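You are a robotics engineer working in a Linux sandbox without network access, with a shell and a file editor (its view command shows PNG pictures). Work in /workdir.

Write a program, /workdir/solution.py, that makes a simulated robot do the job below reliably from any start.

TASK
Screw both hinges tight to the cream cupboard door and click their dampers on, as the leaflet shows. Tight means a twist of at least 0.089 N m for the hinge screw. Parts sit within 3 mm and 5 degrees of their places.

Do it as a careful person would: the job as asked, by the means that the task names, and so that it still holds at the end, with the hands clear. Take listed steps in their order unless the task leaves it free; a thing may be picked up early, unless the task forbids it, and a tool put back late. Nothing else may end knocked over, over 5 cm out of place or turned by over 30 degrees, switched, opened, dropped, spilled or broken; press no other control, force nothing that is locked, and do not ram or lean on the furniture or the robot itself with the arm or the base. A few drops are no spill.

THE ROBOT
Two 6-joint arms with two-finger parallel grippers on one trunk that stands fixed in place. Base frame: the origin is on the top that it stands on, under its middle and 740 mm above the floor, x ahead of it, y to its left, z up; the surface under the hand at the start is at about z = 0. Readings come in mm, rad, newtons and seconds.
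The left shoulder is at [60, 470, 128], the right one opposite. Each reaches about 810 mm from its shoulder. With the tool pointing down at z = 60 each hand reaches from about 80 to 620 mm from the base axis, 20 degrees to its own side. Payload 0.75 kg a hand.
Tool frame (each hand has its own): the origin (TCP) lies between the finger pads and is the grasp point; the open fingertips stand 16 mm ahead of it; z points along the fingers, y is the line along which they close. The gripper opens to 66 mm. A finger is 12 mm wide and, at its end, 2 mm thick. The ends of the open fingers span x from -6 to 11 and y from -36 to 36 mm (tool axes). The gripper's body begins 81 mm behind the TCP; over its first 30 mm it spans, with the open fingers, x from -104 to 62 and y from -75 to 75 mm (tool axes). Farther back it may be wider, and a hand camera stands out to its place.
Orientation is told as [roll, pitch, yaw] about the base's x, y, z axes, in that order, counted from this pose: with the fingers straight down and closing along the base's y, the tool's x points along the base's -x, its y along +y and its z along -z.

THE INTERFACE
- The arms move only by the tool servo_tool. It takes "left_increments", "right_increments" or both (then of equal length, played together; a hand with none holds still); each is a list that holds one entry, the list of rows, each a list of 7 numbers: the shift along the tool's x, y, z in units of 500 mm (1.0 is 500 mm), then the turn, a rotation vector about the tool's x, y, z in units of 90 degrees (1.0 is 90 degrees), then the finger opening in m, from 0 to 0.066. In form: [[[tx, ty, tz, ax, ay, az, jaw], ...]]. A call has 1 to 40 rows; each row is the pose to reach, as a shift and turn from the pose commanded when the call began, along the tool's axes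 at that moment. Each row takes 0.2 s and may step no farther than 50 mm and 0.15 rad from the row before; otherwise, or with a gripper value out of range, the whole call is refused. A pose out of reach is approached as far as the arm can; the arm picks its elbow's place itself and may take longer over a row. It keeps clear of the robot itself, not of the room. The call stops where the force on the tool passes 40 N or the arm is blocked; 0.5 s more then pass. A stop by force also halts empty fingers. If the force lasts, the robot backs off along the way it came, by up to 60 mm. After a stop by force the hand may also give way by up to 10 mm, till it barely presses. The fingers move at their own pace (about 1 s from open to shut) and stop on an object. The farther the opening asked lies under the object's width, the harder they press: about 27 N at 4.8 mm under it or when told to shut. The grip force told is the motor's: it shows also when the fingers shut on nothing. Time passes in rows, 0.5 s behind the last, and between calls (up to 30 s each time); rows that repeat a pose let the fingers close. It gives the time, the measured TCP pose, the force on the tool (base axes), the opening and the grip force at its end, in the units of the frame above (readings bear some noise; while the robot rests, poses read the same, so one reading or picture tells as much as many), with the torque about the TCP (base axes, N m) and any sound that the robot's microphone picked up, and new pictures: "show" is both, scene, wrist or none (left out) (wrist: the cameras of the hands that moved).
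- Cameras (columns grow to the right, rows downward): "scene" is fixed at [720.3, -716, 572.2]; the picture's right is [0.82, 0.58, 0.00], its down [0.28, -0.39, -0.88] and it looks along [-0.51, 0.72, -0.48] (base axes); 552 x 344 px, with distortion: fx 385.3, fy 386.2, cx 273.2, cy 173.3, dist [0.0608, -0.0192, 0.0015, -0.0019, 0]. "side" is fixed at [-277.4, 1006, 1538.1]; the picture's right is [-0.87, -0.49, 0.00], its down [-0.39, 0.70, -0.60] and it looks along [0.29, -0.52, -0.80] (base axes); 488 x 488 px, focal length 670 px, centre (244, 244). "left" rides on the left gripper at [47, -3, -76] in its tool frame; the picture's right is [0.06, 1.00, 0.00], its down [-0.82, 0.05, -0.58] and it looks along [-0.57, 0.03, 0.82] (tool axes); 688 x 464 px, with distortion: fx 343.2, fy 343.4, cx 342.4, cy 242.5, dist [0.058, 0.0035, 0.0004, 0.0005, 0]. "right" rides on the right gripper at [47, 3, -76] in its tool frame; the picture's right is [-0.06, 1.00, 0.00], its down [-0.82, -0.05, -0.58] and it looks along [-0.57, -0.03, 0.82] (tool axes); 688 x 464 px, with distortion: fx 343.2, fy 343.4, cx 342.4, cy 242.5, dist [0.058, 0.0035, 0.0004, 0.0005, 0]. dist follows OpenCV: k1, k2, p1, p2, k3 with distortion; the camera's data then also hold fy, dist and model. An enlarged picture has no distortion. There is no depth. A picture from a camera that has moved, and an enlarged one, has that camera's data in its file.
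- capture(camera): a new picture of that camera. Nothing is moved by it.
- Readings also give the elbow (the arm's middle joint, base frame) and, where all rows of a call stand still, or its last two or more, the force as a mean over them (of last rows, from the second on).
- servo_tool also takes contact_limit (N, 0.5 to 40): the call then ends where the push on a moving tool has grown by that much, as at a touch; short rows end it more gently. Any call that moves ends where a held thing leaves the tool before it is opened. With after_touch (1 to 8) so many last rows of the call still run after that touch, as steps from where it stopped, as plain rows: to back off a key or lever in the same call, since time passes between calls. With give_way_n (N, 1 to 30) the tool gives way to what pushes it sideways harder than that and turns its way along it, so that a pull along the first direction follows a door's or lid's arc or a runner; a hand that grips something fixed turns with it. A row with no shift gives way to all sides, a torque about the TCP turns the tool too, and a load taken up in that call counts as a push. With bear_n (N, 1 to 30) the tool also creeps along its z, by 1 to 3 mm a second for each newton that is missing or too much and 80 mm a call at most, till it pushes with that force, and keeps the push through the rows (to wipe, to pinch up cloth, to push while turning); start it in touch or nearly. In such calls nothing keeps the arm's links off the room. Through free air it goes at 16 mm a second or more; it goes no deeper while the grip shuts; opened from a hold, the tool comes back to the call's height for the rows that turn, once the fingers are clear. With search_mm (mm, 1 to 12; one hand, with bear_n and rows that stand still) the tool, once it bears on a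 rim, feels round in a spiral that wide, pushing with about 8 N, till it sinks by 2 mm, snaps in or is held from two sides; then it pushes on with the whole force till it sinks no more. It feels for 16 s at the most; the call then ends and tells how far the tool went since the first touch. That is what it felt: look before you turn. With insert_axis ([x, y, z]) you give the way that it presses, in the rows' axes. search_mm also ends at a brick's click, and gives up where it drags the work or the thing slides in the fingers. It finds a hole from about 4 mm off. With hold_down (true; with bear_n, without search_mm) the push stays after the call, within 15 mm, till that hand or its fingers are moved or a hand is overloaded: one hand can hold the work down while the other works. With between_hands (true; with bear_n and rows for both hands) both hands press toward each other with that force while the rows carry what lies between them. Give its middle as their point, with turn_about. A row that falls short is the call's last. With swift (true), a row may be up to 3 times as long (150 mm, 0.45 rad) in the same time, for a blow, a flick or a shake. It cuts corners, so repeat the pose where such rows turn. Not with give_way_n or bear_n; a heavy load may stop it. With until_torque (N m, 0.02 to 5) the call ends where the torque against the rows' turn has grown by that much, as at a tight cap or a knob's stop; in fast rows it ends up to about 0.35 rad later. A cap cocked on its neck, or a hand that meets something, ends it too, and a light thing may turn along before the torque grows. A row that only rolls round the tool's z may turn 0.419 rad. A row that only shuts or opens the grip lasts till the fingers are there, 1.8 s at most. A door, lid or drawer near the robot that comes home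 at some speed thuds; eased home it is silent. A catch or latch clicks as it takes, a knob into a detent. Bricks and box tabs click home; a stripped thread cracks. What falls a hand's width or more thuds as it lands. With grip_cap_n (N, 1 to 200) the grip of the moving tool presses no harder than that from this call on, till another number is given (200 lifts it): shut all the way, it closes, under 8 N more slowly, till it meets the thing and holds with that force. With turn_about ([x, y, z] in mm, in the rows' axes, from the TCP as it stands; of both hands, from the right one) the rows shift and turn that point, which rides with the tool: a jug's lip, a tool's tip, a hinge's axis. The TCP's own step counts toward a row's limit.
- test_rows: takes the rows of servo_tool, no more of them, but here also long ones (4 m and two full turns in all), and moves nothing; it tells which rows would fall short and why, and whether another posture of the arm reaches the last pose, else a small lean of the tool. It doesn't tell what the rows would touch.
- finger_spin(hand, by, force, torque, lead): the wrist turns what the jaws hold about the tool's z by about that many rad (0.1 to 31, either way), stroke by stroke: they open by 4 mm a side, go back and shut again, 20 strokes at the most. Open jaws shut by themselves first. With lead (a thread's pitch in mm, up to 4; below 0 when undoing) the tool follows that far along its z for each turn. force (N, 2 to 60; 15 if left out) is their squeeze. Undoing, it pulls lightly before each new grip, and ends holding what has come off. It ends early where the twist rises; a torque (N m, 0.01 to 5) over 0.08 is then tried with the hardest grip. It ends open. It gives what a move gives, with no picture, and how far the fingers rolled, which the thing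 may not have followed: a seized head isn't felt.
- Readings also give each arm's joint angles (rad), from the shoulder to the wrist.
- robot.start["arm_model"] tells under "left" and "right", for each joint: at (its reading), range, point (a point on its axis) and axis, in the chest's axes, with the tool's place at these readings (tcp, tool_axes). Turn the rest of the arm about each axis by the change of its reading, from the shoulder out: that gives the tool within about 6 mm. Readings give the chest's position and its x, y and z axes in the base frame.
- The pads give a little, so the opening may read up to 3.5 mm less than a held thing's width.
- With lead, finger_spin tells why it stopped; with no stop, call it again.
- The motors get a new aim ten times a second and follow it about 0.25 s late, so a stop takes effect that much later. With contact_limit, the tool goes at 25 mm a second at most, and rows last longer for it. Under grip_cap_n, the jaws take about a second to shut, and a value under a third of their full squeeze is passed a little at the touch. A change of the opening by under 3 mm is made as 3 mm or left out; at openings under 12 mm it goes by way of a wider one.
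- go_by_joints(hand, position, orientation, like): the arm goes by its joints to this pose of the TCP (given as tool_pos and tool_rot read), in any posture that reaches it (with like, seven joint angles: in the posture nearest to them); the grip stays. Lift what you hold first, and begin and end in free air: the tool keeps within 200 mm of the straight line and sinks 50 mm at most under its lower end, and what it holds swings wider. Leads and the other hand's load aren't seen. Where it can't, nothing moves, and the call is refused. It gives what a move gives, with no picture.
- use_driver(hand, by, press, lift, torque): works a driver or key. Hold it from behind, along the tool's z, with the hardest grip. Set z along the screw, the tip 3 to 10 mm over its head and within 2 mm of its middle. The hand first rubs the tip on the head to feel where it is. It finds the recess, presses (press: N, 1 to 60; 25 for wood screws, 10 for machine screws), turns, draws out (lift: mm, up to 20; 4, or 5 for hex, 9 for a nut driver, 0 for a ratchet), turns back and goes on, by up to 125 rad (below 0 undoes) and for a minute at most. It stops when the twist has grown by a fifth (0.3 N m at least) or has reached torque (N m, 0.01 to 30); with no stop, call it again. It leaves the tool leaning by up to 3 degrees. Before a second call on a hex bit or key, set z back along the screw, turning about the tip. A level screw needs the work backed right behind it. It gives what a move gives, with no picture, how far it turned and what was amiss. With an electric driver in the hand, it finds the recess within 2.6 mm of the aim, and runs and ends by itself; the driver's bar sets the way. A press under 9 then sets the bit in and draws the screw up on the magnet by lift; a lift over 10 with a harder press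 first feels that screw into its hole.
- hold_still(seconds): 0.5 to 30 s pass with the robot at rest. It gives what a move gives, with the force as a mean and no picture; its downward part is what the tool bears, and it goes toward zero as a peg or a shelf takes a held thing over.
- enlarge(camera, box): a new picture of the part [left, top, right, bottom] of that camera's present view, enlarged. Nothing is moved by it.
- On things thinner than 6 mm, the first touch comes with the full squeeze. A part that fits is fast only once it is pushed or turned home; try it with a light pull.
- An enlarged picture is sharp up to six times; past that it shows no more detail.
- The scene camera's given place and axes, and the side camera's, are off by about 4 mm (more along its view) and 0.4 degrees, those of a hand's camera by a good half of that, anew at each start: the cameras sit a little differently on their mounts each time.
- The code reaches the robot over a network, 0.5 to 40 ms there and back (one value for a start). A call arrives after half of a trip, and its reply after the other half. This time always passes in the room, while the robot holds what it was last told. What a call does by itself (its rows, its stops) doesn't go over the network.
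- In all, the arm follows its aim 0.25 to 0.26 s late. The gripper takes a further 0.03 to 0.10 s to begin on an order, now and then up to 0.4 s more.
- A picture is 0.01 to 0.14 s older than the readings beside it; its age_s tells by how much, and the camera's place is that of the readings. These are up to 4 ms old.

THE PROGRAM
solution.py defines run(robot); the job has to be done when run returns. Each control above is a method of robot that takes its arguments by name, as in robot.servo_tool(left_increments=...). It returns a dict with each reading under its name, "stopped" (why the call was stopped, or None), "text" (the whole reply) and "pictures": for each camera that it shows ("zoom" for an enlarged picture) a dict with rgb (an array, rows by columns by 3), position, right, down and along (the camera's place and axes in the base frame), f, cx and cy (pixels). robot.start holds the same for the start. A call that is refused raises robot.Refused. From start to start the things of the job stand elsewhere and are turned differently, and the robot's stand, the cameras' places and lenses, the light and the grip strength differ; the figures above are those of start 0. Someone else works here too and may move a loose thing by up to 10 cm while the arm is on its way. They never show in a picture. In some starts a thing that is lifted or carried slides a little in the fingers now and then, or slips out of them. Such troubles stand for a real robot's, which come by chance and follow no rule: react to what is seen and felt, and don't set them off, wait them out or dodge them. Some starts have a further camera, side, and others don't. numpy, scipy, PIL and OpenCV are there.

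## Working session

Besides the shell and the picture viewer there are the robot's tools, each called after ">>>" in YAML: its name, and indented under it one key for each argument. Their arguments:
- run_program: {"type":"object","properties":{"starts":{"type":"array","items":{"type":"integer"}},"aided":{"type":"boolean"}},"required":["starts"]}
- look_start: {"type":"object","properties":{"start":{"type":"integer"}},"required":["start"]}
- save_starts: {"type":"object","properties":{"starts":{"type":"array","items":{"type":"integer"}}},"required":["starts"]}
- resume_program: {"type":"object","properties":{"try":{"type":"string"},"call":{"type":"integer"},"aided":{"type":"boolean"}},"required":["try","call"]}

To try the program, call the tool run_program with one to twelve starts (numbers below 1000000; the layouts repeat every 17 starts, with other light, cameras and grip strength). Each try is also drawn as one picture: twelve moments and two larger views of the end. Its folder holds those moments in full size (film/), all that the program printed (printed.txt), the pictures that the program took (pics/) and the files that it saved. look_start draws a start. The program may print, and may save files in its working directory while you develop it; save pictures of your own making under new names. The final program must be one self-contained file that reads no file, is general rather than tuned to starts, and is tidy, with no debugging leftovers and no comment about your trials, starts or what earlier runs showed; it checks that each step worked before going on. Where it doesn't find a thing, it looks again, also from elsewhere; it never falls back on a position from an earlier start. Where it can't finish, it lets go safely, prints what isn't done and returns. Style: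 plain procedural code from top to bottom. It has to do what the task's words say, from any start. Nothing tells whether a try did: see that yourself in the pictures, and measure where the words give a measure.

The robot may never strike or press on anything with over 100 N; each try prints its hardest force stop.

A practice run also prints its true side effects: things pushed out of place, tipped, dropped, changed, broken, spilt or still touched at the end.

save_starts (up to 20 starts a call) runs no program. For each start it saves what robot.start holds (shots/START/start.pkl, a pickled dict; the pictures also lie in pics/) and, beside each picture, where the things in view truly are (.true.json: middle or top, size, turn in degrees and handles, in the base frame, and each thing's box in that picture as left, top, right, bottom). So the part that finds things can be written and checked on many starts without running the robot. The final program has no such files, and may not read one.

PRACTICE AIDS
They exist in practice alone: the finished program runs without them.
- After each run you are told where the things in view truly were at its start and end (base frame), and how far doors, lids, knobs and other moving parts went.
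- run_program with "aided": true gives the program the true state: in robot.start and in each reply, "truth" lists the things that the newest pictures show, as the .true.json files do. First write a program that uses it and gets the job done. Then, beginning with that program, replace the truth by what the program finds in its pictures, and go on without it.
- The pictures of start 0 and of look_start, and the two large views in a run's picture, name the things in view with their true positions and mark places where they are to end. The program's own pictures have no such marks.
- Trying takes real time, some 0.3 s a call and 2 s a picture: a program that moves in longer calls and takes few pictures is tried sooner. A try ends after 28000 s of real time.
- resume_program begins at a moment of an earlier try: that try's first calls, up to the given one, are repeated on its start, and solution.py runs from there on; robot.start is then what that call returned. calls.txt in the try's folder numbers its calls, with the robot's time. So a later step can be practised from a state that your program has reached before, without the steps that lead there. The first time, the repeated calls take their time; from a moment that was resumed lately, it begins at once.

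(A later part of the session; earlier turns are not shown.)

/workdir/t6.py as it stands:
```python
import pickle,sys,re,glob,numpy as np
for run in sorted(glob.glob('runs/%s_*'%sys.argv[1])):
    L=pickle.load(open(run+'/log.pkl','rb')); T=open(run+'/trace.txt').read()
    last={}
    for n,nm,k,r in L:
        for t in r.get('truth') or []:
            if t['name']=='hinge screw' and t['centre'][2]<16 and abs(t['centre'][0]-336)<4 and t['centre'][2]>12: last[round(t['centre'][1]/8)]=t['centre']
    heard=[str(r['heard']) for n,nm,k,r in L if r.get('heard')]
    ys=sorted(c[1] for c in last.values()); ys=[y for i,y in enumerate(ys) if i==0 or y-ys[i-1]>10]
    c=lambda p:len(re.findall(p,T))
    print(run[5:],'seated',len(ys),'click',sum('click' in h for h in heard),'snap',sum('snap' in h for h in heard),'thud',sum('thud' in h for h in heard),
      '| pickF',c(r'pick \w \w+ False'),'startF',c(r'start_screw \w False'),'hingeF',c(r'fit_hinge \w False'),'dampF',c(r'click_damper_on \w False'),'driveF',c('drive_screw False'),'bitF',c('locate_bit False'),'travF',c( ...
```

>>> run_program:
  starts: [530,531,532,533,534,535,536,537,538,539,540,541]
  aided: true

```text
start 530: the program ran to its end; ended at 1340 s after 602 calls; force stops 0; side effects: none; picture: runs/070_start530/film.png
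truly, at the start (base frame, mm): cup hinge middle [607.0, 213.0, 11.0], turned 86.0 degrees; cup hinge middle [279.0, 274.0, 15.0], turned -81.0 degrees; hinge damper middle [164.0, -66.0, 9.0], turned 170.0 degrees; hinge screw middle [394.0, -545.0, 3.0], turned -73.0 degrees; hinge screw middle [307.0, -385.0, 3.0], turned -79.0 degrees; hinge damper middle [423.0, 265.0, 9.0], turned 70.0 degrees; hinge screw middle [91.0, -150.0, 3.0], turned -122.0 degrees; hinge screw middle [246.0, -57.0, 3.0], turned -98.0 degrees; electric cross screwdriver middle [395.0, -353.0, 159.0], turned -70.0 degrees; way bar (green end pushed in: it drives in; red: o middle [391.0, -355.0, 108.0], slid to 5.0 (shut -5.0, open 5.0); cupboard door middle [430.0, -70.0, 9.0], turned -90.0 degrees; electric cross screwdriver shaft middle [396.0, -353.0, 55.0], turned to 0.0 degrees (shut 0.0, open 360.0); cross screwdriver middle [425.0, -432.0, 101.0], turned -70.0 degrees; tool block middle [411.0, -393.0, 35.0], turned -70.0 degrees
truly, at the end (base frame, mm): cup hinge middle [295.0, 30.0, 22.0], turned -90.0 degrees; cup hinge middle [294.0, -170.0, 22.0], turned -90.0 degrees; hinge damper middle [286.0, -170.0, 40.0], turned -90.0 degrees; hinge damper middle [286.0, 30.0, 40.0], turned -90.0 degrees; electric cross screwdriver middle [394.0, -355.0, 159.0], turned -71.0 degrees; cross screwdriver middle [425.0, -432.0, 101.0], turned -70.0 degrees; way bar (green end pushed in: it drives in; red: o middle [390.0, -356.0, 108.0], slid to 5.0 (shut -5.0, open 5.0); electric cross screwdriver shaft middle [396.0, -354.0, 55.0], turned to -8936.5 degrees (shut 0.0, open 360.0); tool block middle [411.0, -394.0, 35.0], turned -70.0 degrees; cupboard door middle [430.0, -70.0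, 9.0], turned -90.0 degrees
truly, parts that move: way bar (green end pushed in: it drives in; red: o slides from -5 (shut) to 5 (open) mm: 5 at the start, 5 to 5 on the way, 5 at the end; electric cross screwdriver shaft turns from 0 (shut) to 360 (open) degrees: 0 at the start, -8936.5 to 0 on the way, -8936.5 at the end
cal@122 hinges@202 screws@414 driven@549 dampers@601 Both hinges are screwed tight and both dampers are on.

start 531: the program ran to its end; ended at 1689 s after 759 calls; force stops 0; side effects: none; picture: runs/070_start531/film.png
truly, at the start (base frame, mm): cup hinge middle [333.0, 342.0, 11.0], turned 69.0 degrees; cup hinge middle [261.0, 223.0, 15.0], turned 72.0 degrees; hinge damper middle [503.0, 262.0, 9.0], turned -50.0 degrees; hinge screw middle [247.0, -14.0, 3.0], turned 167.0 degrees; hinge damper middle [393.0, 233.0, 9.0], turned -41.0 degrees; hinge screw middle [276.0, -57.0, 3.0], turned 156.0 degrees; electric cross screwdriver middle [390.0, -324.0, 159.0], turned -54.0 degrees; way bar (green end pushed in: it drives in; red: o middle [386.0, -327.0, 108.0], slid to 5.0 (shut -5.0, open 5.0); electric cross screwdriver shaft middle [390.0, -324.0, 55.0], turned to 0.0 degrees (shut 0.0, open 360.0); cupboard door middle [430.0, -20.0, 9.0], turned -90.0 degrees; cross screwdriver middle [440.0, -392.0, 101.0], turned -54.0 degrees; tool block middle [416.0, -359.0, 35.0], turned -54.0 degrees; leaflet middle [692.0, -52.0, 133.0], turned -90.0 degrees
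truly, at the end (base frame, mm): cup hinge middle [294.0, 80.0, 22.0], turned -91.0 degrees; cup hinge middle [294.0, -121.0, 22.0], turned -90.0 degrees; hinge damper middle [286.0, 80.0, 40.0], turned -90.0 degrees; hinge screw middle [336.0, -145.0, 14.0], turned 32.0 degrees; hinge damper middle [286.0, -121.0, 40.0], turned -90.0 degrees; hinge screw middle [336.0, -97.0, 14.0], turned 6.0 degrees; electric cross screwdriver middle [388.0, -325.0, 159.0], turned -48.0 degrees; cross screwdriver middle [440.0, -392.0, 101.0], turned -54.0 degrees; way bar (green end pushed in: it drives in; red: o middle [385.0, -328.0, 108.0], slid to 5.0 (shut -5.0, open 5.0); tool block middle [415.0, -358.0, 35.0], turned -54.0 degrees; cupboard door middle [430.0, -20.0, 9.0], turned -90.0 degrees
truly, parts that move: way bar (green end pushed in: it drives in; red: o slides from -5 (shut) to 5 (open) mm: 5 at the start, 5 to 5 on the way, 5 at the end; electric cross screwdriver shaft turns from 0 (shut) to 360 (open) degrees: 0 at the start, -8907.1 to 0 on the way, -8907.1 at the end
cal@115 hinges@218 screws@551 driven@694 dampers@758 Both hinges are screwed tight and both dampers are on.

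start 532: the program ran to its end; ended at 1440 s after 667 calls; force stops 0; side effects: none; picture: runs/070_start532/film.png
truly, at the start (base frame, mm): cup hinge middle [214.0, 296.0, 11.0], turned 169.0 degrees; cup hinge middle [135.0, 137.0, 11.0], turned 73.0 degrees; hinge damper middle [425.0, 251.0, 9.0], turned 12.0 degrees; hinge screw middle [195.0, -422.0, 3.0], turned -104.0 degrees; hinge damper middle [524.0, 212.0, 9.0], turned -145.0 degrees; hinge screw middle [270.0, -429.0, 3.0], turned -54.0 degrees; electric cross screwdriver middle [396.0, -319.0, 159.0], turned -82.0 degrees; way bar (green end pushed in: it drives in; red: o middle [392.0, -320.0, 108.0], slid to 5.0 (shut -5.0, open 5.0); electric cross screwdriver shaft middle [397.0, -319.0, 55.0], turned to 0.0 degrees (shut 0.0, open 360.0); cupboard door middle [430.0, -20.0, 9.0], turned -90.0 degrees; cross screwdriver middle [409.0, -402.0, 101.0], turned -82.0 degrees; tool block middle [403.0, -361.0, 35.0], turned -82.0 degrees; leaflet middle [689.0, -42.0, 133.0], turned -90.0 degrees
truly, at the end (base frame, mm): cup hinge middle [295.0, 79.0, 22.0], turned -90.0 degrees; cup hinge middle [294.0, -121.0, 22.0], turned -91.0 degrees; hinge damper middle [286.0, -120.0, 40.0], turned -90.0 degrees; hinge damper middle [286.0, 80.0, 40.0], turned -90.0 degrees; cross screwdriver middle [409.0, -402.0, 101.0], turned -82.0 degrees; electric cross screwdriver middle [399.0, -317.0, 159.0], turned -76.0 degrees; way bar (green end pushed in: it drives in; red: o middle [393.0, -319.0, 109.0], slid to 5.0 (shut -5.0, open 5.0); electric cross screwdriver shaft middle [398.0, -319.0, 55.0], turned to -9174.7 degrees (shut 0.0, open 360.0); tool block middle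 [403.0, -361.0, 35.0], turned -82.0 degrees; cupboard door middle [430.0, -21.0, 9.0], turned -90.0 degrees
truly, parts that move: way bar (green end pushed in: it drives in; red: o slides from -5 (shut) to 5 (open) mm: 5 at the start, 5 to 5 on the way, 5 at the end; electric cross screwdriver shaft turns from 0 (shut) to 360 (open) degrees: 0 at the start, -9174.7 to 0 on the way, -9174.7 at the end
cal@117 hinges@193 screws@460 driven@603 dampers@666 Both hinges are screwed tight and both dampers are on.

start 533: the program ran to its end; ended at 1427 s after 630 calls; force stops 0; side effects: none; picture: runs/070_start533/film.png
truly, at the start (base frame, mm): cup hinge middle [524.0, 346.0, 11.0], turned -81.0 degrees; cup hinge middle [234.0, 77.0, 11.0], turned 119.0 degrees; hinge damper middle [221.0, 215.0, 9.0], turned 54.0 degrees; hinge screw middle [215.0, -134.0, 3.0], turned -92.0 degrees; hinge screw middle [284.0, -38.0, 4.0], turned -102.0 degrees; hinge damper middle [490.0, 447.0, 9.0], turned 102.0 degrees; hinge screw middle [177.0, -38.0, 4.0], turned -159.0 degrees; cupboard door middle [430.0, 30.0, 9.0], turned -90.0 degrees; electric cross screwdriver middle [466.0, -263.0, 159.0], turned -100.0 degrees; way bar (green end pushed in: it drives in; red: o middle [462.0, -262.0, 108.0], slid to 5.0 (shut -5.0, open 5.0); electric cross screwdriver shaft middle [467.0, -264.0, 55.0], turned to 0.0 degrees (shut 0.0, open 360.0); cross screwdriver middle [452.0, -346.0, 101.0], turned -100.0 degrees; tool block middle [460.0, -306.0, 35.0], turned -100.0 degrees; leaflet middle [707.0, 92.0, 133.0], turned -90.0 degrees
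truly, at the end (base frame, mm): cup hinge middle [295.0, -70.0, 22.0], turned -90.0 degrees; cup hinge middle [295.0, 130.0, 22.0], turned -91.0 degrees; hinge damper middle [286.0, -70.0, 40.0], turned -90.0 degrees; hinge screw middle [336.0, 153.0, 14.0], turned -17.0 degrees; hinge screw middle [336.0, -95.0, 14.0], turned 12.0 degrees; hinge damper middle [286.0, 130.0, 40.0], turned -90.0 degrees; hinge screw middle [336.0, -47.0, 14.0], turned -63.0 degrees; cross screwdriver middle [452.0, -346.0, 101.0], turned -100.0 degrees; electric cross screwdriver middle [464.0, -264.0, 159.0], turned -106.0 degrees; way bar (green end pushed in: it drives in; red: o middle [461.0, -263.0, 108.0], slid to 5.0 (shut -5.0, open 5.0); cupboard door middle [430.0, 29.0, 9.0], turned -90.0 degrees; tool block middle [459.0, -306.0, 35.0], turned -100.0 degrees; electric cross screwdriver shaft middle [467.0, -264.0, 55.0], turned to -9161.8 degrees (shut 0.0, open 360.0)
truly, parts that move: way bar (green end pushed in: it drives in; red: o slides from -5 (shut) to 5 (open) mm: 5 at the start, 5 to 5 on the way, 5 at the end; electric cross screwdriver shaft turns from 0 (shut) to 360 (open) degrees: 0 at the start, -9161.9 to 0 on the way, -9161.8 at the end
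cal@117 hinges@199 screws@411 driven@578 dampers@629 Both hinges are screwed tight and both dampers are on.

start 534: the program ran to its end; ended at 1520 s after 693 calls; force stops 0; side effects: none; picture: runs/070_start534/film.png
truly, at the start (base frame, mm): cup hinge middle [402.0, 313.0, 11.0], turned 87.0 degrees; cup hinge middle [231.0, 185.0, 11.0], turned 29.0 degrees; hinge damper middle [620.0, 364.0, 9.0], turned 138.0 degrees; hinge screw middle [177.0, 36.0, 3.0], turned 163.0 degrees; hinge screw middle [415.0, -276.0, 3.0], turned -28.0 degrees; hinge damper middle [551.0, 219.0, 9.0], turned -26.0 degrees; hinge screw middle [123.0, -162.0, 3.0], turned -157.0 degrees; cupboard door middle [430.0, -20.0, 9.0], turned -90.0 degrees; electric cross screwdriver middle [504.0, -284.0, 159.0], turned -91.0 degrees; way bar (green end pushed in: it drives in; red: o middle [499.0, -285.0, 108.0], slid to 5.0 (shut -5.0, open 5.0); electric cross screwdriver shaft middle [505.0, -285.0, 55.0], turned to 0.0 degrees (shut 0.0, open 360.0); cross screwdriver middle [504.0, -369.0, 101.0], turned -91.0 degrees; tool block middle [504.0, -327.0, 35.0], turned -91.0 degrees; leaflet middle [696.0, -16.0, 133.0], turned -89.0 degrees
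truly, at the end (base frame, mm): cup hinge middle [294.0, 79.0, 22.0], turned -90.0 degrees; cup hinge middle [295.0, -120.0, 22.0], turned -91.0 degrees; hinge damper middle [285.0, 79.0, 40.0], turned -89.0 degrees; hinge screw middle [335.0, 103.0, 14.0], turned 18.0 degrees; hinge screw middle [335.0, 55.0, 14.0], turned 130.0 degrees; hinge damper middle [286.0, -120.0, 40.0], turned -90.0 degrees; hinge screw middle [336.0, -145.0, 14.0], turned -24.0 degrees; cross screwdriver middle [504.0, -369.0, 101.0], turned -91.0 degrees; electric cross screwdriver middle [502.0, -286.0, 159.0], turned -91.0 degrees; way bar (green end pushed in: it drives in; red: o middle [498.0, -286.0, 108.0], slid to 5.0 (shut -5.0, open 5.0); cupboard door middle [430.0, -20.0, 9.0], turned -90.0 degrees; tool block middle [504.0, -328.0, 35.0], turned -91.0 degrees; electric cross screwdriver shaft middle [504.0, -285.0, 55.0], turned to -8850.6 degrees (shut 0.0, open 360.0)
truly, parts that move: way bar (green end pushed in: it drives in; red: o slides from -5 (shut) to 5 (open) mm: 5 at the start, 5 to 5 on the way, 5 at the end; electric cross screwdriver shaft turns from 0 (shut) to 360 (open) degrees: 0 at the start, -8850.6 to 0 on the way, -8850.6 at the end
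cal@115 hinges@194 screws@478 driven@615 dampers@692 Both hinges are screwed tight and both dampers are on.

start 535: the program ran to its end; ended at 1505 s after 663 calls; force stops 0; side effects: none; picture: runs/070_start535/film.png
truly, at the start (base frame, mm): cup hinge middle [270.0, 455.0, 11.0], turned -154.0 degrees; cup hinge middle [183.0, 222.0, 11.0], turned -106.0 degrees; hinge damper middle [410.0, 414.0, 9.0], turned 142.0 degrees; hinge screw middle [209.0, -178.0, 3.0], turned -36.0 degrees; hinge damper middle [200.0, 60.0, 9.0], turned -13.0 degrees; hinge screw middle [219.0, -427.0, 3.0], turned -120.0 degrees; electric cross screwdriver middle [470.0, -308.0, 159.0], turned -125.0 degrees; way bar (green end pushed in: it drives in; red: o middle [466.0, -306.0, 108.0], slid to 5.0 (shut -5.0, open 5.0); cupboard door middle [430.0, -20.0, 9.0], turned -90.0 degrees; electric cross screwdriver shaft middle [470.0, -309.0, 55.0], turned to 0.0 degrees (shut 0.0, open 360.0); cross screwdriver middle [423.0, -378.0, 101.0], turned -125.0 degrees; tool block middle [446.0, -344.0, 35.0], turned -125.0 degrees; leaflet middle [694.0, -41.0, 133.0], turned -90.0 degrees
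truly, at the end (base frame, mm): cup hinge middle [294.0, 79.0, 22.0], turned -90.0 degrees; cup hinge middle [295.0, -120.0, 22.0], turned -90.0 degrees; hinge damper middle [286.0, 79.0, 40.0], turned -90.0 degrees; hinge screw middle [336.0, -145.0, 14.0], turned -101.0 degrees; hinge screw middle [336.0, -97.0, 14.0], turned -81.0 degrees; hinge damper middle [286.0, -120.0, 40.0], turned -90.0 degrees; hinge screw middle [336.0, 55.0, 14.0], turned -95.0 degrees; hinge screw middle [336.0, 103.0, 14.0], turned -55.0 degrees; cross screwdriver middle [422.0, -378.0, 101.0], turned -125.0 degrees; electric cross screwdriver middle [468.0, -307.0, 159.0], turned -124.0 degrees; way bar (green end pushed in: it drives in; red: o middle [465.0, -305.0, 108.0], slid to 5.0 (shut -5.0, open 5.0); tool block middle [446.0, -344.0, 35.0], turned -125.0 degrees; electric cross screwdriver shaft middle [470.0, -309.0, 55.0], turned to -8980.2 degrees (shut 0.0, open 360.0); cupboard door middle [430.0, -20.0, 9.0], turned -90.0 degrees
truly, parts that move: way bar (green end pushed in: it drives in; red: o slides from -5 (shut) to 5 (open) mm: 5 at the start, 5 to 5 on the way, 5 at the end; electric cross screwdriver shaft turns from 0 (shut) to 360 (open) degrees: 0 at the start, -8980.2 to 0 on the way, -8980.2 at the end
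cal@126 hinges@220 screws@470 driven@608 dampers@662 Both hinges are screwed tight and both dampers are on.

start 536: the program ran to its end; ended at 1827 s after 813 calls; force stops 1, the hardest at 50 N; side effects: none; picture: runs/070_start536/film.png
truly, at the start (base frame, mm): cup hinge middle [269.0, 404.0, 11.0], turned 38.0 degrees; cup hinge middle [288.0, 233.0, 15.0], turned -73.0 degrees; hinge damper middle [504.0, 347.0, 9.0], turned 18.0 degrees; hinge damper middle [412.0, 225.0, 9.0], turned 0.0 degrees; hinge screw middle [313.0, -326.0, 3.0], turned -57.0 degrees; hinge screw middle [347.0, -470.0, 3.0], turned -101.0 degrees; cupboard door middle [430.0, -20.0, 9.0], turned -90.0 degrees; electric cross screwdriver middle [412.0, -288.0, 159.0], turned -62.0 degrees; way bar (green end pushed in: it drives in; red: o middle [408.0, -290.0, 108.0], slid to 5.0 (shut -5.0, open 5.0); electric cross screwdriver shaft middle [413.0, -288.0, 55.0], turned to 0.0 degrees (shut 0.0, open 360.0); cross screwdriver middle [453.0, -361.0, 101.0], turned -62.0 degrees; leaflet middle [692.0, -6.0, 133.0], turned -90.0 degrees; tool block middle [433.0, -325.0, 35.0], turned -62.0 degrees
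truly, at the end (base frame, mm): cup hinge middle [295.0, -120.0, 22.0], turned -90.0 degrees; cup hinge middle [294.0, 79.0, 22.0], turned -90.0 degrees; hinge damper middle [285.0, 79.0, 40.0], turned -90.0 degrees; hinge screw middle [335.0, 103.0, 14.0], turned -54.0 degrees; hinge damper middle [286.0, -120.0, 40.0], turned -89.0 degrees; hinge screw middle [335.0, 55.0, 14.0], turned -157.0 degrees; electric cross screwdriver middle [414.0, -285.0, 159.0], turned -60.0 degrees; cross screwdriver middle [453.0, -362.0, 101.0], turned -61.0 degrees; way bar (green end pushed in: it drives in; red: o middle [409.0, -289.0, 109.0], slid to 5.0 (shut -5.0, open 5.0); electric cross screwdriver shaft middle [413.0, -288.0, 55.0], turned to -8988.9 degrees (shut 0.0, open 360.0); tool block middle [433.0, -326.0, 35.0], turned -61.0 degrees; cupboard door middle [430.0, -20.0, 9.0], turned -90.0 degrees
truly, parts that move: way bar (green end pushed in: it drives in; red: o slides from -5 (shut) to 5 (open) mm: 5 at the start, 5 to 5 on the way, 5 at the end; electric cross screwdriver shaft turns from 0 (shut) to 360 (open) degrees: 0 at the start, -8988.9 to 0 on the way, -8988.9 at the end
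cal@121 hinges@202 screws@594 driven@736 dampers@812 Both hinges are screwed tight and both dampers are on.

start 537: the program ran to its end; ended at 1557 s after 710 calls; force stops 0; side effects: none; picture: runs/070_start537/film.png
truly, at the start (base frame, mm): cup hinge middle [611.0, 331.0, 11.0], turned -79.0 degrees; cup hinge middle [182.0, 23.0, 11.0], turned -176.0 degrees; hinge damper middle [323.0, 263.0, 9.0], turned 161.0 degrees; hinge screw middle [315.0, -264.0, 3.0], turned 164.0 degrees; hinge damper middle [420.0, 224.0, 9.0], turned -57.0 degrees; cupboard door middle [430.0, -20.0, 9.0], turned -90.0 degrees; electric cross screwdriver middle [461.0, -321.0, 159.0], turned -124.0 degrees; cross screwdriver middle [414.0, -391.0, 101.0], turned -125.0 degrees; tool block middle [438.0, -357.0, 35.0], turned -125.0 degrees; leaflet middle [707.0, -17.0, 133.0], turned -90.0 degrees
truly, at the end (base frame, mm): cup hinge middle [295.0, 79.0, 22.0], turned -90.0 degrees; cup hinge middle [295.0, -121.0, 22.0], turned -90.0 degrees; hinge damper middle [286.0, 79.0, 40.0], turned -90.0 degrees; hinge screw middle [336.0, -145.0, 14.0], turned -54.0 degrees; hinge damper middle [286.0, -121.0, 40.0], turned -90.0 degrees; cross screwdriver middle [414.0, -391.0, 101.0], turned -124.0 degrees; electric cross screwdriver middle [461.0, -322.0, 159.0], turned -122.0 degrees; way bar (green end pushed in: it drives in; red: o middle [457.0, -319.0, 108.0], slid to 5.0 (shut -5.0, open 5.0); tool block middle [438.0, -357.0, 35.0], turned -124.0 degrees; electric cross screwdriver shaft middle [461.0, -322.0, 55.0], turned to -9079.7 degrees (shut 0.0, open 360.0); cupboard door middle [430.0, -21.0, 9.0], turned -90.0 degrees
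truly, parts that move: way bar (green end pushed in: it drives in; red: o slides from -5 (shut) to 5 (open) mm: 5 at the start, 5 to 5 on the way, 5 at the end; electric cross screwdriver shaft turns from 0 (shut) to 360 (open) degrees: 0 at the start, -9079.7 to 0 on the way, -9079.7 at the end
cal@124 hinges@186 screws@477 driven@622 dampers@709 Both hinges are screwed tight and both dampers are on.

start 538: the program ran to its end; ended at 1585 s after 693 calls; force stops 0; side effects: none; picture: runs/070_start538/film.png
truly, at the start (base frame, mm): cup hinge middle [288.0, 452.0, 15.0], turned -13.0 degrees; cup hinge middle [202.0, 34.0, 11.0], turned -102.0 degrees; hinge damper middle [160.0, 130.0, 9.0], turned 73.0 degrees; hinge screw middle [177.0, -87.0, 3.0], turned 152.0 degrees; hinge screw middle [207.0, -152.0, 3.0], turned 177.0 degrees; hinge damper middle [390.0, 413.0, 9.0], turned 106.0 degrees; hinge screw middle [328.0, -209.0, 3.0], turned -20.0 degrees; hinge screw middle [146.0, -38.0, 3.0], turned -88.0 degrees; electric cross screwdriver middle [448.0, -250.0, 159.0], turned -101.0 degrees; way bar (green end pushed in: it drives in; red: o middle [444.0, -249.0, 108.0], slid to 5.0 (shut -5.0, open 5.0); cupboard door middle [430.0, 30.0, 9.0], turned -90.0 degrees; electric cross screwdriver shaft middle [449.0, -250.0, 55.0], turned to 0.0 degrees (shut 0.0, open 360.0); cross screwdriver middle [433.0, -333.0, 101.0], turned -101.0 degrees; tool block middle [441.0, -292.0, 35.0], turned -101.0 degrees; leaflet middle [689.0, 27.0, 133.0], turned -89.0 degrees
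truly, at the end (base frame, mm): cup hinge middle [295.0, -70.0, 22.0], turned -90.0 degrees; cup hinge middle [294.0, 130.0, 22.0], turned -90.0 degrees; hinge damper middle [286.0, -70.0, 40.0], turned -90.0 degrees; hinge screw middle [336.0, -46.0, 14.0], turned 40.0 degrees; hinge screw middle [336.0, 154.0, 14.0], turned -19.0 degrees; hinge damper middle [286.0, 130.0, 40.0], turned -90.0 degrees; hinge screw middle [336.0, 106.0, 14.0], turned 13.0 degrees; hinge screw middle [336.0, -94.0, 14.0], turned -81.0 degrees; cross screwdriver middle [433.0, -333.0, 101.0], turned -101.0 degrees; electric cross screwdriver middle [447.0, -249.0, 159.0], turned -106.0 degrees; way bar (green end pushed in: it drives in; red: o middle [443.0, -249.0, 108.0], slid to 5.0 (shut -5.0, open 5.0); cupboard door middle [430.0, 30.0, 9.0], turned -90.0 degrees; tool block middle [441.0, -293.0, 35.0], turned -101.0 degrees; electric cross screwdriver shaft middle [448.0, -251.0, 55.0], turned to -8967.2 degrees (shut 0.0, open 360.0)
truly, parts that move: way bar (green end pushed in: it drives in; red: o slides from -5 (shut) to 5 (open) mm: 5 at the start, 5 to 5 on the way, 5 at the end; electric cross screwdriver shaft turns from 0 (shut) to 360 (open) degrees: 0 at the start, -8967.2 to 0 on the way, -8967.2 at the end
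cal@117 hinges@182 screws@480 driven@636 dampers@692 Both hinges are screwed tight and both dampers are on.

start 539: the program ran to its end; ended at 1797 s after 830 calls; force stops 0; side effects: none; picture: runs/070_start539/film.png
truly, at the start (base frame, mm): cup hinge middle [277.0, 386.0, 15.0], turned -18.0 degrees; cup hinge middle [412.0, 292.0, 11.0], turned 72.0 degrees; hinge damper middle [171.0, 113.0, 9.0], turned 101.0 degrees; hinge damper middle [637.0, 281.0, 9.0], turned -37.0 degrees; hinge screw middle [143.0, -347.0, 3.0], turned -164.0 degrees; electric cross screwdriver middle [491.0, -315.0, 159.0], turned -108.0 degrees; way bar (green end pushed in: it drives in; red: o middle [486.0, -313.0, 108.0], slid to 5.0 (shut -5.0, open 5.0); cross screwdriver middle [465.0, -395.0, 101.0], turned -108.0 degrees; cupboard door middle [430.0, -20.0, 9.0], turned -90.0 degrees; tool block middle [478.0, -356.0, 35.0], turned -108.0 degrees; leaflet middle [688.0, -48.0, 133.0], turned -91.0 degrees
truly, at the end (base frame, mm): cup hinge middle [295.0, -120.0, 22.0], turned -90.0 degrees; cup hinge middle [294.0, 80.0, 22.0], turned -90.0 degrees; hinge damper middle [286.0, -120.0, 40.0], turned -90.0 degrees; hinge damper middle [286.0, 80.0, 40.0], turned -90.0 degrees; cross screwdriver middle [466.0, -395.0, 101.0], turned -108.0 degrees; electric cross screwdriver middle [490.0, -313.0, 159.0], turned -98.0 degrees; way bar (green end pushed in: it drives in; red: o middle [486.0, -313.0, 108.0], slid to 5.0 (shut -5.0, open 5.0); tool block middle [478.0, -356.0, 35.0], turned -108.0 degrees; electric cross screwdriver shaft middle [492.0, -315.0, 55.0], turned to -9172.2 degrees (shut 0.0, open 360.0); cupboard door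 middle [430.0, -20.0, 9.0], turned -90.0 degrees
truly, parts that move: way bar (green end pushed in: it drives in; red: o slides from -5 (shut) to 5 (open) mm: 5 at the start, 5 to 5 on the way, 5 at the end; electric cross screwdriver shaft turns from 0 (shut) to 360 (open) degrees: 0 at the start, -9172.2 to 0 on the way, -9172.2 at the end
cal@119 hinges@234 screws@628 driven@757 dampers@829 Both hinges are screwed tight and both dampers are on.

start 540: the program ran to its end; ended at 1649 s after 775 calls; force stops 0; side effects: none; picture: runs/070_start540/film.png
truly, at the start (base frame, mm): cup hinge middle [171.0, 238.0, 11.0], turned -168.0 degrees; cup hinge middle [468.0, 199.0, 11.0], turned 90.0 degrees; hinge damper middle [522.0, 326.0, 9.0], turned 60.0 degrees; hinge screw middle [132.0, -362.0, 3.0], turned 173.0 degrees; hinge screw middle [161.0, -215.0, 3.0], turned -144.0 degrees; hinge damper middle [473.0, 454.0, 9.0], turned -80.0 degrees; hinge screw middle [374.0, -273.0, 3.0], turned -126.0 degrees; hinge screw middle [315.0, -367.0, 3.0], turned -73.0 degrees; cupboard door middle [430.0, -20.0, 9.0], turned -90.0 degrees; electric cross screwdriver middle [501.0, -276.0, 159.0], turned -111.0 degrees; way bar (green end pushed in: it drives in; red: o middle [497.0, -274.0, 108.0], slid to 5.0 (shut -5.0, open 5.0); electric cross screwdriver shaft middle [502.0, -276.0, 55.0], turned to 0.0 degrees (shut 0.0, open 360.0); cross screwdriver middle [471.0, -355.0, 101.0], turned -111.0 degrees; tool block middle [486.0, -316.0, 35.0], turned -111.0 degrees; leaflet middle [691.0, 109.0, 133.0], turned -87.0 degrees
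truly, at the end (base frame, mm): cup hinge middle [295.0, -120.0, 22.0], turned -90.0 degrees; cup hinge middle [294.0, 80.0, 22.0], turned -90.0 degrees; hinge damper middle [287.0, -120.0, 40.0], turned -90.0 degrees; hinge screw middle [335.0, 55.0, 14.0], turned -159.0 degrees; hinge screw middle [335.0, 103.0, 14.0], turned -37.0 degrees; hinge damper middle [285.0, 80.0, 40.0], turned -90.0 degrees; hinge screw middle [336.0, -97.0, 14.0], turned -28.0 degrees; hinge screw middle [336.0, -145.0, 14.0], turned 8.0 degrees; cross screwdriver middle [471.0, -355.0, 101.0], turned -111.0 degrees; electric cross screwdriver middle [500.0, -275.0, 159.0], turned -117.0 degrees; way bar (green end pushed in: it drives in; red: o middle [496.0, -273.0, 108.0], slid to 5.0 (shut -5.0, open 5.0); cupboard door middle [430.0, -20.0, 9.0], turned -90.0 degrees; tool block middle [486.0, -316.0, 35.0], turned -111.0 degrees; electric cross screwdriver shaft middle [502.0, -276.0, 55.0], turned to -9163.1 degrees (shut 0.0, open 360.0)
truly, parts that move: way bar (green end pushed in: it drives in; red: o slides from -5 (shut) to 5 (open) mm: 5 at the start, 5 to 5 on the way, 5 at the end; electric cross screwdriver shaft turns from 0 (shut) to 360 (open) degrees: 0 at the start, -9163.1 to 0 on the way, -9163.1 at the end
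cal@117 hinges@207 screws@549 driven@707 dampers@774 Both hinges are screwed tight and both dampers are on.

start 541: the program ran to its end; ended at 1658 s after 785 calls; force stops 0; side effects: none; picture: runs/070_start541/film.png
truly, at the start (base frame, mm): cup hinge middle [253.0, 414.0, 11.0], turned 107.0 degrees; cup hinge middle [352.0, 266.0, 11.0], turned 166.0 degrees; hinge damper middle [465.0, 296.0, 9.0], turned 96.0 degrees; hinge screw middle [138.0, -99.0, 3.0], turned -109.0 degrees; hinge screw middle [314.0, -313.0, 3.0], turned -125.0 degrees; hinge damper middle [210.0, 102.0, 9.0], turned -85.0 degrees; hinge screw middle [233.0, -42.0, 3.0], turned 83.0 degrees; hinge screw middle [214.0, -94.0, 3.0], turned -8.0 degrees; cupboard door middle [430.0, -70.0, 9.0], turned -90.0 degrees; electric cross screwdriver middle [415.0, -404.0, 159.0], turned -110.0 degrees; way bar (green end pushed in: it drives in; red: o middle [410.0, -403.0, 108.0], slid to 5.0 (shut -5.0, open 5.0); electric cross screwdriver shaft middle [415.0, -405.0, 55.0], turned to 0.0 degrees (shut 0.0, open 360.0); leaflet middle [684.0, -159.0, 133.0], turned -87.0 degrees; tool block middle [401.0, -445.0, 35.0], turned -110.0 degrees; cross screwdriver middle [387.0, -484.0, 101.0], turned -110.0 degrees
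truly, at the end (base frame, mm): cup hinge middle [294.0, -170.0, 22.0], turned -90.0 degrees; cup hinge middle [295.0, 30.0, 22.0], turned -91.0 degrees; hinge damper middle [286.0, -171.0, 40.0], turned -90.0 degrees; hinge damper middle [286.0, 30.0, 40.0], turned -90.0 degrees; hinge screw middle [335.0, 53.0, 14.0], turned -159.0 degrees; hinge screw middle [336.0, -147.0, 14.0], turned -52.0 degrees; electric cross screwdriver middle [414.0, -407.0, 159.0], turned -118.0 degrees; cross screwdriver middle [388.0, -484.0, 101.0], turned -110.0 degrees; way bar (green end pushed in: it drives in; red: o middle [411.0, -404.0, 108.0], slid to 5.0 (shut -5.0, open 5.0); electric cross screwdriver shaft middle [416.0, -405.0, 55.0], turned to -9048.2 degrees (shut 0.0, open 360.0); tool block middle [401.0, -445.0, 35.0], turned -110.0 degrees; cupboard door middle [430.0, -71.0, 9.0], turned -90.0 degrees
truly, parts that move: way bar (green end pushed in: it drives in; red: o slides from -5 (shut) to 5 (open) mm: 5 at the start, 5 to 5 on the way, 5 at the end; electric cross screwdriver shaft turns from 0 (shut) to 360 (open) degrees: 0 at the start, -9048.2 to 0 on the way, -9048.2 at the end
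cal@124 hinges@183 screws@553 driven@701 dampers@784 Both hinges are screwed tight and both dampers are on.
```

```bash
cd /workdir && python3 t6.py 070 | cut -c1-220 | head -60; grep -n -i "stop" runs/070_start536/calls.txt | head
```

```text
070_start530 seated 4 click 4 snap 2 thud 0 | pickF 0 startF 0 hingeF 0 dampF 0 driveF 0 bitF 0 travF 0 STOP 0 lay 4 layNone 0 surv 0
070_start531 seated 4 click 4 snap 2 thud 0 | pickF 0 startF 0 hingeF 0 dampF 0 driveF 0 bitF 0 travF 0 STOP 0 lay 4 layNone 0 surv 1
070_start532 seated 4 click 4 snap 2 thud 0 | pickF 1 startF 0 hingeF 0 dampF 0 driveF 0 bitF 0 travF 0 STOP 0 lay 4 layNone 0 surv 1
070_start533 seated 4 click 4 snap 2 thud 0 | pickF 0 startF 0 hingeF 0 dampF 0 driveF 0 bitF 0 travF 0 STOP 0 lay 1 layNone 0 surv 0
070_start534 seated 4 click 4 snap 2 thud 0 | pickF 0 startF 0 hingeF 0 dampF 0 driveF 0 bitF 0 travF 0 STOP 0 lay 2 layNone 0 surv 0
070_start535 seated 4 click 4 snap 2 thud 0 | pickF 1 startF 0 hingeF 0 dampF 0 driveF 0 bitF 0 travF 0 STOP 0 lay 5 layNone 0 surv 0
070_start536 seated 4 click 4 snap 2 thud 0 | pickF 1 startF 1 hingeF 0 dampF 0 driveF 0 bitF 0 travF 0 STOP 1 lay 5 layNone 0 surv 1
070_start537 seated 4 click 4 snap 2 thud 1 | pickF 0 startF 0 hingeF 0 dampF 0 driveF 0 bitF 0 travF 1 STOP 1 lay 6 layNone 1 surv 1
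070_start538 seated 4 click 4 snap 2 thud 0 | pickF 1 startF 0 hingeF 1 dampF 0 driveF 0 bitF 0 travF 1 STOP 2 lay 6 layNone 1 surv 0
070_start539 seated 4 click 4 snap 2 thud 0 | pickF 3 startF 1 hingeF 0 dampF 0 driveF 0 bitF 0 travF 1 STOP 3 lay 10 layNone 1 surv 1
070_start540 seated 4 click 4 snap 2 thud 0 | pickF 0 startF 1 hingeF 1 dampF 0 driveF 0 bitF 0 travF 0 STOP 2 lay 6 layNone 2 surv 0
070_start541 seated 4 click 4 snap 2 thud 0 | pickF 0 startF 1 hingeF 0 dampF 0 driveF 0 bitF 0 travF 1 STOP 1 lay 7 layNone 1 surv 0
```

```bash
cd /workdir && cat src/z_run.py src/b_motion.py
```

```text
# ---------------------------------------------------------------- the job

HINGE_SLOTS = [pose(bore + UP * 2.8) for bore in BORES[::-1]]
DAMPER_ON_HINGE = pose([SOCKET, 0, 10.8])


def screw_slots(hinges):
    """Where the screws of these hinges stand before they are driven."""
    return [hinge @ pose(place + UP * SEATED) for hinge in hinges for place in SCREW_PLACES]


def without(slots, others):
    return [slot for slot in slots if not any(slot is other for other in others)]


def screw_is_in(robot, job, slot):
    """Whether a screw's head shows over the hole of a slot, at any height."""
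    arm = min(job['arms'].values(), key=lambda arm: (arm['load'] is not None, norm(shoulder_of(arm) - slot[:3, 3])))
    ready_to_look(arm)
    park(robot, job, arm['other'])
    frames = [shifted(slot, -UP * depth) for depth in np.arange(0, SEATED, 2)]
    for q, _ in watch_posts(job, arm, slot[:3, 3], (160, 280), (0.5, 1.0))[:3]:
        picture = zoom(robot, arm, slot[:3, 3], 22) if travel(robot, job, arm, q) else None
        if match(picture, head_model, frames, 3, 0.3, [1, 1, 1, 0.1, 0.1, 0.1]) is not None:
            return True
    return False


def fasten(robot, job, slots):
    """Stands a screw in each slot and drives them; one that falls out is stood up again. Gives the slots not done."""
    empty = slots
    for _ in range(3):
        empty = install(robot, job, SCREW, empty, start_screw)
        if not without(slots, empty):
            break
        slots = drive_screws(robot, job, without(slots, empty)) + empty
        if not slots or job['arms']['right']['load']:
            break
        for slot in without(slots, empty):
            if not screw_is_in(robot, job, slot):
                empty = empty + [slot]
                survey_again(robot, job, disc(slot[:3, 3], 130))
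    return slots


def assemble(robot, job):
    """Takes the leaflet's steps in their order. Gives a list of what isn't done."""
    if not get_ready(robot, job):
        return ['anything, as the door was not found']
    clear_away(robot, job, SCREW, screw_slots(HINGE_SLOTS))
    hinges = without(HINGE_SLOTS, install(robot, job, HINGE, HINGE_SLOTS, fit_hinge))
    loose = fasten(robot, job, screw_slots(hinges))
    dampers = [hinge @ DAMPER_ON_HINGE for hinge in hinges]
    if not job['arms']['right']['load']:
        dampers = install(robot, job, DAMPER, dampers, click_damper_on)
    missing = len(HINGE_SLOTS) - len(hinges)
    counts = {'hinges to set in': missing, 'screws to tighten': len(loose) + 2 * missing,
              'dampers to click on': len(dampers) + missing, 'drivers to put back': int(job['home'] is not None)}
    return [f'{count} {what}' for what, count in counts.items() if count]


def run(robot):
    job = new_job(robot)
    undone = assemble(robot, job)
    left, right = job['arms'].values()
    if park(robot, job, right):
        travel(robot, job, left, lookout(left, 1.0))
    print('Not done: ' + ', '.join(undone) if undone else 'Both hinges are screwed tight and both dampers are on.')
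# ---------------------------------------------------------------- moving an arm

SAG = np.array([0, -1.2, -9.5, 0, 0, 0]) * 1e-3
SAG_PER_LOAD = np.array([0, -2.6, 0, -17, -8, 0]) * 1e-3
FRICTION = np.array([4.5, 4.1, 7.0, 1.5, 1.0, 4.0]) * 1e-3
FRICTION_PER_LOAD = np.array([0, 1.13, 0, 0, 0, 0]) * 1e-3
COMPLIANCE = np.array([13.2, 3.0, 4.0, 13.6, 6.5, 80.0]) * 1e-3      # rad for each N m
STEP = np.array([1.6, 1.6, 2.5, 0.4, 0.4, 2.5]) * 1e-3      # the least that a joint can be moved by
DRIFT_LIMIT = np.array([8, 8, 6, 0.05, 0.05, 0.05])


def new_arms(reply):
    arms = {side: dict(side=side, base=np.eye(4), offset=np.zeros(6), mount=MOUNT[side], fit=np.zeros(18),
                       views=[], creams=[], drag=np.zeros((2, 6)), jaw=66.0, load=None, weight=0.0, heard='',
                       failures=[]) for side in SHOULDER}
    arms['left']['other'], arms['right']['other'] = arms['right'], arms['left']
    take_readings(arms['left'], reply)
    for arm in arms.values():
        lose_aim(arm)
    return arms


def take_readings(mover, reply):
    """Notes what both arms read, as the one that rests sags a little too."""
    mover['heard'] += str(reply.get('heard', ''))
    for arm in (mover, mover['other']):
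        side = arm['side']
        rotation = Rotation.from_euler('xyz', reply[side + '_tool_rot']).as_matrix() @ DOWN
        arm['bent'] = 1 if reply[side + '_joint angles'][5] >= 0 else -1
        arm['q'] = backward(side, pose(reply[side + '_tool_pos'], rotation), arm['bent'])
        arm['width'] = float(reply[side + '_grip_width'])
        arm['reply'] = reply


def lag(arm, q, way):
    """How far the aim has to lead each joint that moves this way (-1, 0 or 1) against sag and friction."""
    weight = loads(arm['side'], q)
    learned = (arm['drag'][0] * (1 - way) + arm['drag'][1] * (1 + way)) / 2
    return (SAG + SAG_PER_LOAD * weight + (FRICTION + FRICTION_PER_LOAD * abs(weight)) * way + learned
            + strain(arm, q, UP * arm['weight']))


def strain(arm, q, force, point=(0, 0, 0)):
    """How far the aim has to lead the joints for a point of the tool to push with this force."""
    elbow, wrist, tool, axes = chain(arm['side'], q)
    levers = apply(tool, point) - np.array([SHOULDER[arm['side']]] * 2 + [elbow] + [wrist] * 3)
    return COMPLIANCE * (axes * np.cross(levers / 1000, force)).sum(1)


def synchronise(robot, arm):
    """Gives the motors a known aim again after a call that changed it. For free air only."""
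    aim = arm['q'] + lag(arm, arm['q'], np.zeros(6))
    tool = forward(arm['side'], aim)
    angles = Rotation.from_matrix(tool[:3, :3] @ DOWN).as_euler('xyz')
    try:
        reply = robot.go_by_joints(hand=arm['side'], position=tool[:3, 3].tolist(), orientation=angles.tolist(),
                                   like=list(arm['reply'][arm['side'] + '_joint angles']))
    except robot.Refused:
        return
    take_readings(arm, reply)
    arm['aim'], arm['synced'] = aim, not reply['stopped']


def lose_aim(arm):
    arm['aim'], arm['synced'] = arm['q'] + lag(arm, arm['q'], np.zeros(6)), False


def play(robot, arm, aims):
    """Sends the motors through these aims, one a row. False if the arm was stopped on its way."""
    side, steps, last = arm['side'], [], arm['aim']
    for aim in aims:
        change = gap(forward(side, aim), forward(side, last))
        count = int(max(norm(change[:3]) / 42, norm(change[3:]) / 0.13, abs(aim - last).max() / 0.13)) + 1
        steps += [last + (aim - last) * (i + 1) / count for i in range(count)]
        last = aim
    while steps:
        origin, rows = inverse(forward(side, arm['aim'])), []
        while steps and len(rows) < 40 and (not rows or norm(rows[-1][3:6]) < 1.6):
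            arm['aim'] = steps.pop(0)
            row = origin @ forward(side, arm['aim'])
            rows.append(np.r_[row[:3, 3] / 500, turn_vector(row[:3, :3]) / (np.pi / 2), arm['jaw'] / 1000].tolist())
        try:
            reply = robot.servo_tool(**{side + '_increments': [rows]})
        except robot.Refused:
            lose_aim(arm)
            return False
        take_readings(arm, reply)
        if reply['stopped'] or any('out of reach' in key for key in reply):
            lose_aim(arm)
            if norm(arm['other']['aim'] - arm['other']['q'] - lag(arm['other'], arm['other']['q'], np.zeros(6))) > 0.04:
                lose_aim(arm['other'])
            return False
    return True


def leads(arm, start, path):
    """The aims that take the joints from start through a list of readings, ahead by their lag."""
    aims, way, last = [], np.zeros(6), start
    for i, q in enumerate(path):
        ahead = path[min(i + 1, len(path) - 1)] - last
        moving = abs(ahead) > STEP
        way, last = np.where(moving, np.sign(ahead), way), np.where(moving, q, last)
        aims.append(q + lag(arm, q, way))
    return aims


def eased(count):
    """Fractions of a way that starts briskly and ends gently."""
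    t = np.arange(1, count + 1) / count
    return 1 - (1 - t) ** 2 * (1 + t)


def swing(robot, arm, stops):
    """Turns the joints evenly through a list of readings, and learns their lag at its end anew."""
    path, last = [], arm['q']
    for q in stops:
        change = q - last
        length = norm(gap(forward(arm['side'], q), forward(arm['side'], last))[:3])
        path += [last + change * t for t in eased(int(max(abs(change).max() / 0.1, length / 32)) + 2)]
        last = q
    if not play(robot, arm, leads(arm, arm['q'], path)):
        return False
    miss = np.clip(last - arm['q'], -0.008, 0.008) * (abs(change) > 0.04)
    arm['drag'] += miss * np.array([np.where(change < 0, 0.4, 0.15), np.where(change > 0, 0.4, 0.15)])
    return True


def slide(robot, arm, goal, speed=12.0):
    """Moves the tool along a straight line, by about speed mm a row."""
    here = tool_now(arm)
    change = gap(goal, here)
    count = int(max(norm(change[:3]), norm(change[3:]) * 200) / speed) + 2
    path = [joints_for(arm, nudged(here, change * t)) for t in eased(count)]
    return all(within_range(q, 0.0) for q in path) and play(robot, arm, leads(arm, arm['q'], path))


def rise(robot, arm, height, speed=12.0):
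    return slide(robot, arm, shifted(tool_now(arm), UP * height), speed)


def stroke(arm, end, depth):
    """The aims that rise, swing a little aside and come straight down to a pose, and those that go on by a depth."""
    aside, height = np.cross(UP, level(arm['q'][0])), tool_now(arm)[2, 3] - end[2, 3]
    way = [(up, off) for up, off in ((3, 0), (10, 0), (16, 3)) if up > height]
    way += [(20, 7), (20, 3.5), (18, 0), (13.5, 0), (9, 0), (4.5, 0), (0, 0)]
    beyond = [(-down, 0) for down in np.linspace(0, depth, int(depth / 2.5) + 2)[1:]]
    path = [joints_for(arm, shifted(end, UP * up + aside * off)) for up, off in way + beyond]
    aims = leads(arm, arm['q'], path) if all(within_range(q, 0.0) for q in path) else []
    return aims[:len(way)], aims[len(way):]


def hover(robot, arm, goal, point, tolerance, depth):
    """Comes down on the goal again and again till a point of the tool is right over its place.

    The joints stick and slip on short ways, but end alike after like strokes.
    Gives the aims that go on down by the depth, or None if the arm can't get there.
    """
    correction, hub = np.zeros(6), pose(point)
    for attempt, gain in enumerate((0.8, 0.6, 0.4, 0.3, 0.3, 0.3, 0.3, 0.3)):
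        approach, plunge = stroke(arm, nudged(goal @ hub, correction) @ inverse(hub), depth)
        if not approach or not play(robot, arm, approach):
            return None
        miss = gap(goal @ hub, tool_now(arm) @ hub)
        if norm(miss[:2]) < tolerance * (1 + 0.15 * attempt) and abs(miss[2]) < tolerance + 1:
            break
        correction = np.clip(correction + miss * gain, -DRIFT_LIMIT, DRIFT_LIMIT)
    return plunge


def relax(robot, arm):
    """Stops pressing, and stays in place."""
    return play(robot, arm, [arm['q'] + lag(arm, arm['q'], np.zeros(6))] * 2)


def set_jaw(robot, arm, width):
    """Opens or shuts the fingers and waits till they rest."""
    arm['jaw'] = float(width)
    for _ in range(4):
        before = arm['width']
        play(robot, arm, [arm['aim']] * 3)
        if abs(arm['width'] - width) < 1.0 or abs(arm['width'] - before) < 0.4:
            break
```

```bash
cd /workdir && grep -n -B12 -A8 "STOP" runs/070_start536/trace.txt | cut -c1-230 | head -60; echo ------; grep -n -i -B6 -A4 "thud" runs/070_start537/trace.txt | cut -c1-230 | head -40
```

```text
118-249-253 hover r True at [-115.38 -379.05   14.38] miss [-0.28  0.11 -0.47]
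119-254   play in pick nose [-132.04 -378.94    0.61] tips [-115.06 -379.      0.53] F (0.00 0.80 15.70) 
120-258-258 best_fit screw_model q 0.61 <[-118.2 -384.    33.1] z[ 0.97 -0.17  0.2 ]> d [-0.17  0.42  1.75]
121-258-258 find_load r True held [-2.36 -0.44 10.84] p-80 skew8 w 8.00 at [-118.15 -383.97   33.09]
122-249-258 pick r screw True [-117.31 -379.11    3.43] w 8.00
123-258-258 relay_way 1.30 r <[-123.  -432.     4.4] z[-0.63 -0.76  0.16]>
124-260-260 best_fit screw_model q 0.65 <[-124.2 -431.7   28.1] z[-0.64 -0.76  0.14]> d [-0.06  0.3  -0.56]
125-260-260 find_load r True held [-2.59 -0.2  11.38] p-81 skew9 w 8.00 at [-124.25 -431.75   28.07]
126-258-264 lay_down <[-123.  -432.     4.4] z[-0.63 -0.76  0.16]>
127-264-264 choose_way r 0
128-267-267 best_fit screw_model q 0.53 <[-123.1 -431.9    3.8] z[-0.6  -0.76  0.24]> d 
129-267-271 hover r True at [-124.8  -433.86   15.51] miss [ 0.17  0.38 -0.09]
130:271-272 play STOP r stopped in row 6 (right hand): the force on the tool passed its limit at 50 N (the readings are from after the stop); the commanded pose is now the measured one () [-122.13 -431.8     5.4 ] 19.90
131-272   play in pick nose [-113.18 -419.25    4.24] tips [-122.13 -431.8     5.4 ] F (-2.60 1.50 1.50) 
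132-267-275 pick r screw False [-123.06 -431.9     3.78] w 19.90
133-278-278 best_fit screw_model q 0.52 <[-124.  -431.     4.6] z[-0.65 -0.71  0.26]> d 
134-278-278 choose_way r 0
135-280-280 best_fit screw_model q 0.48 <[-124.4 -431.4    4.9] z[-0.65 -0.7   0.29]> d 
136-280-282 hover r True at [-126.35 -433.55   15.31] miss [ 0.07 -0.   -1.59]
137-283   play in pick nose [-113.65 -422.22    0.29] tips [-124.16 -433.37    2.39] F (-8.50 -2.80 18.70) 
138-288-288 best_fit screw_model q 0.70 <[-122.7 -432.    33.1] z[-0.6  -0.78  0.21]> d [ 0.08  0.7  -0.25]
------
```

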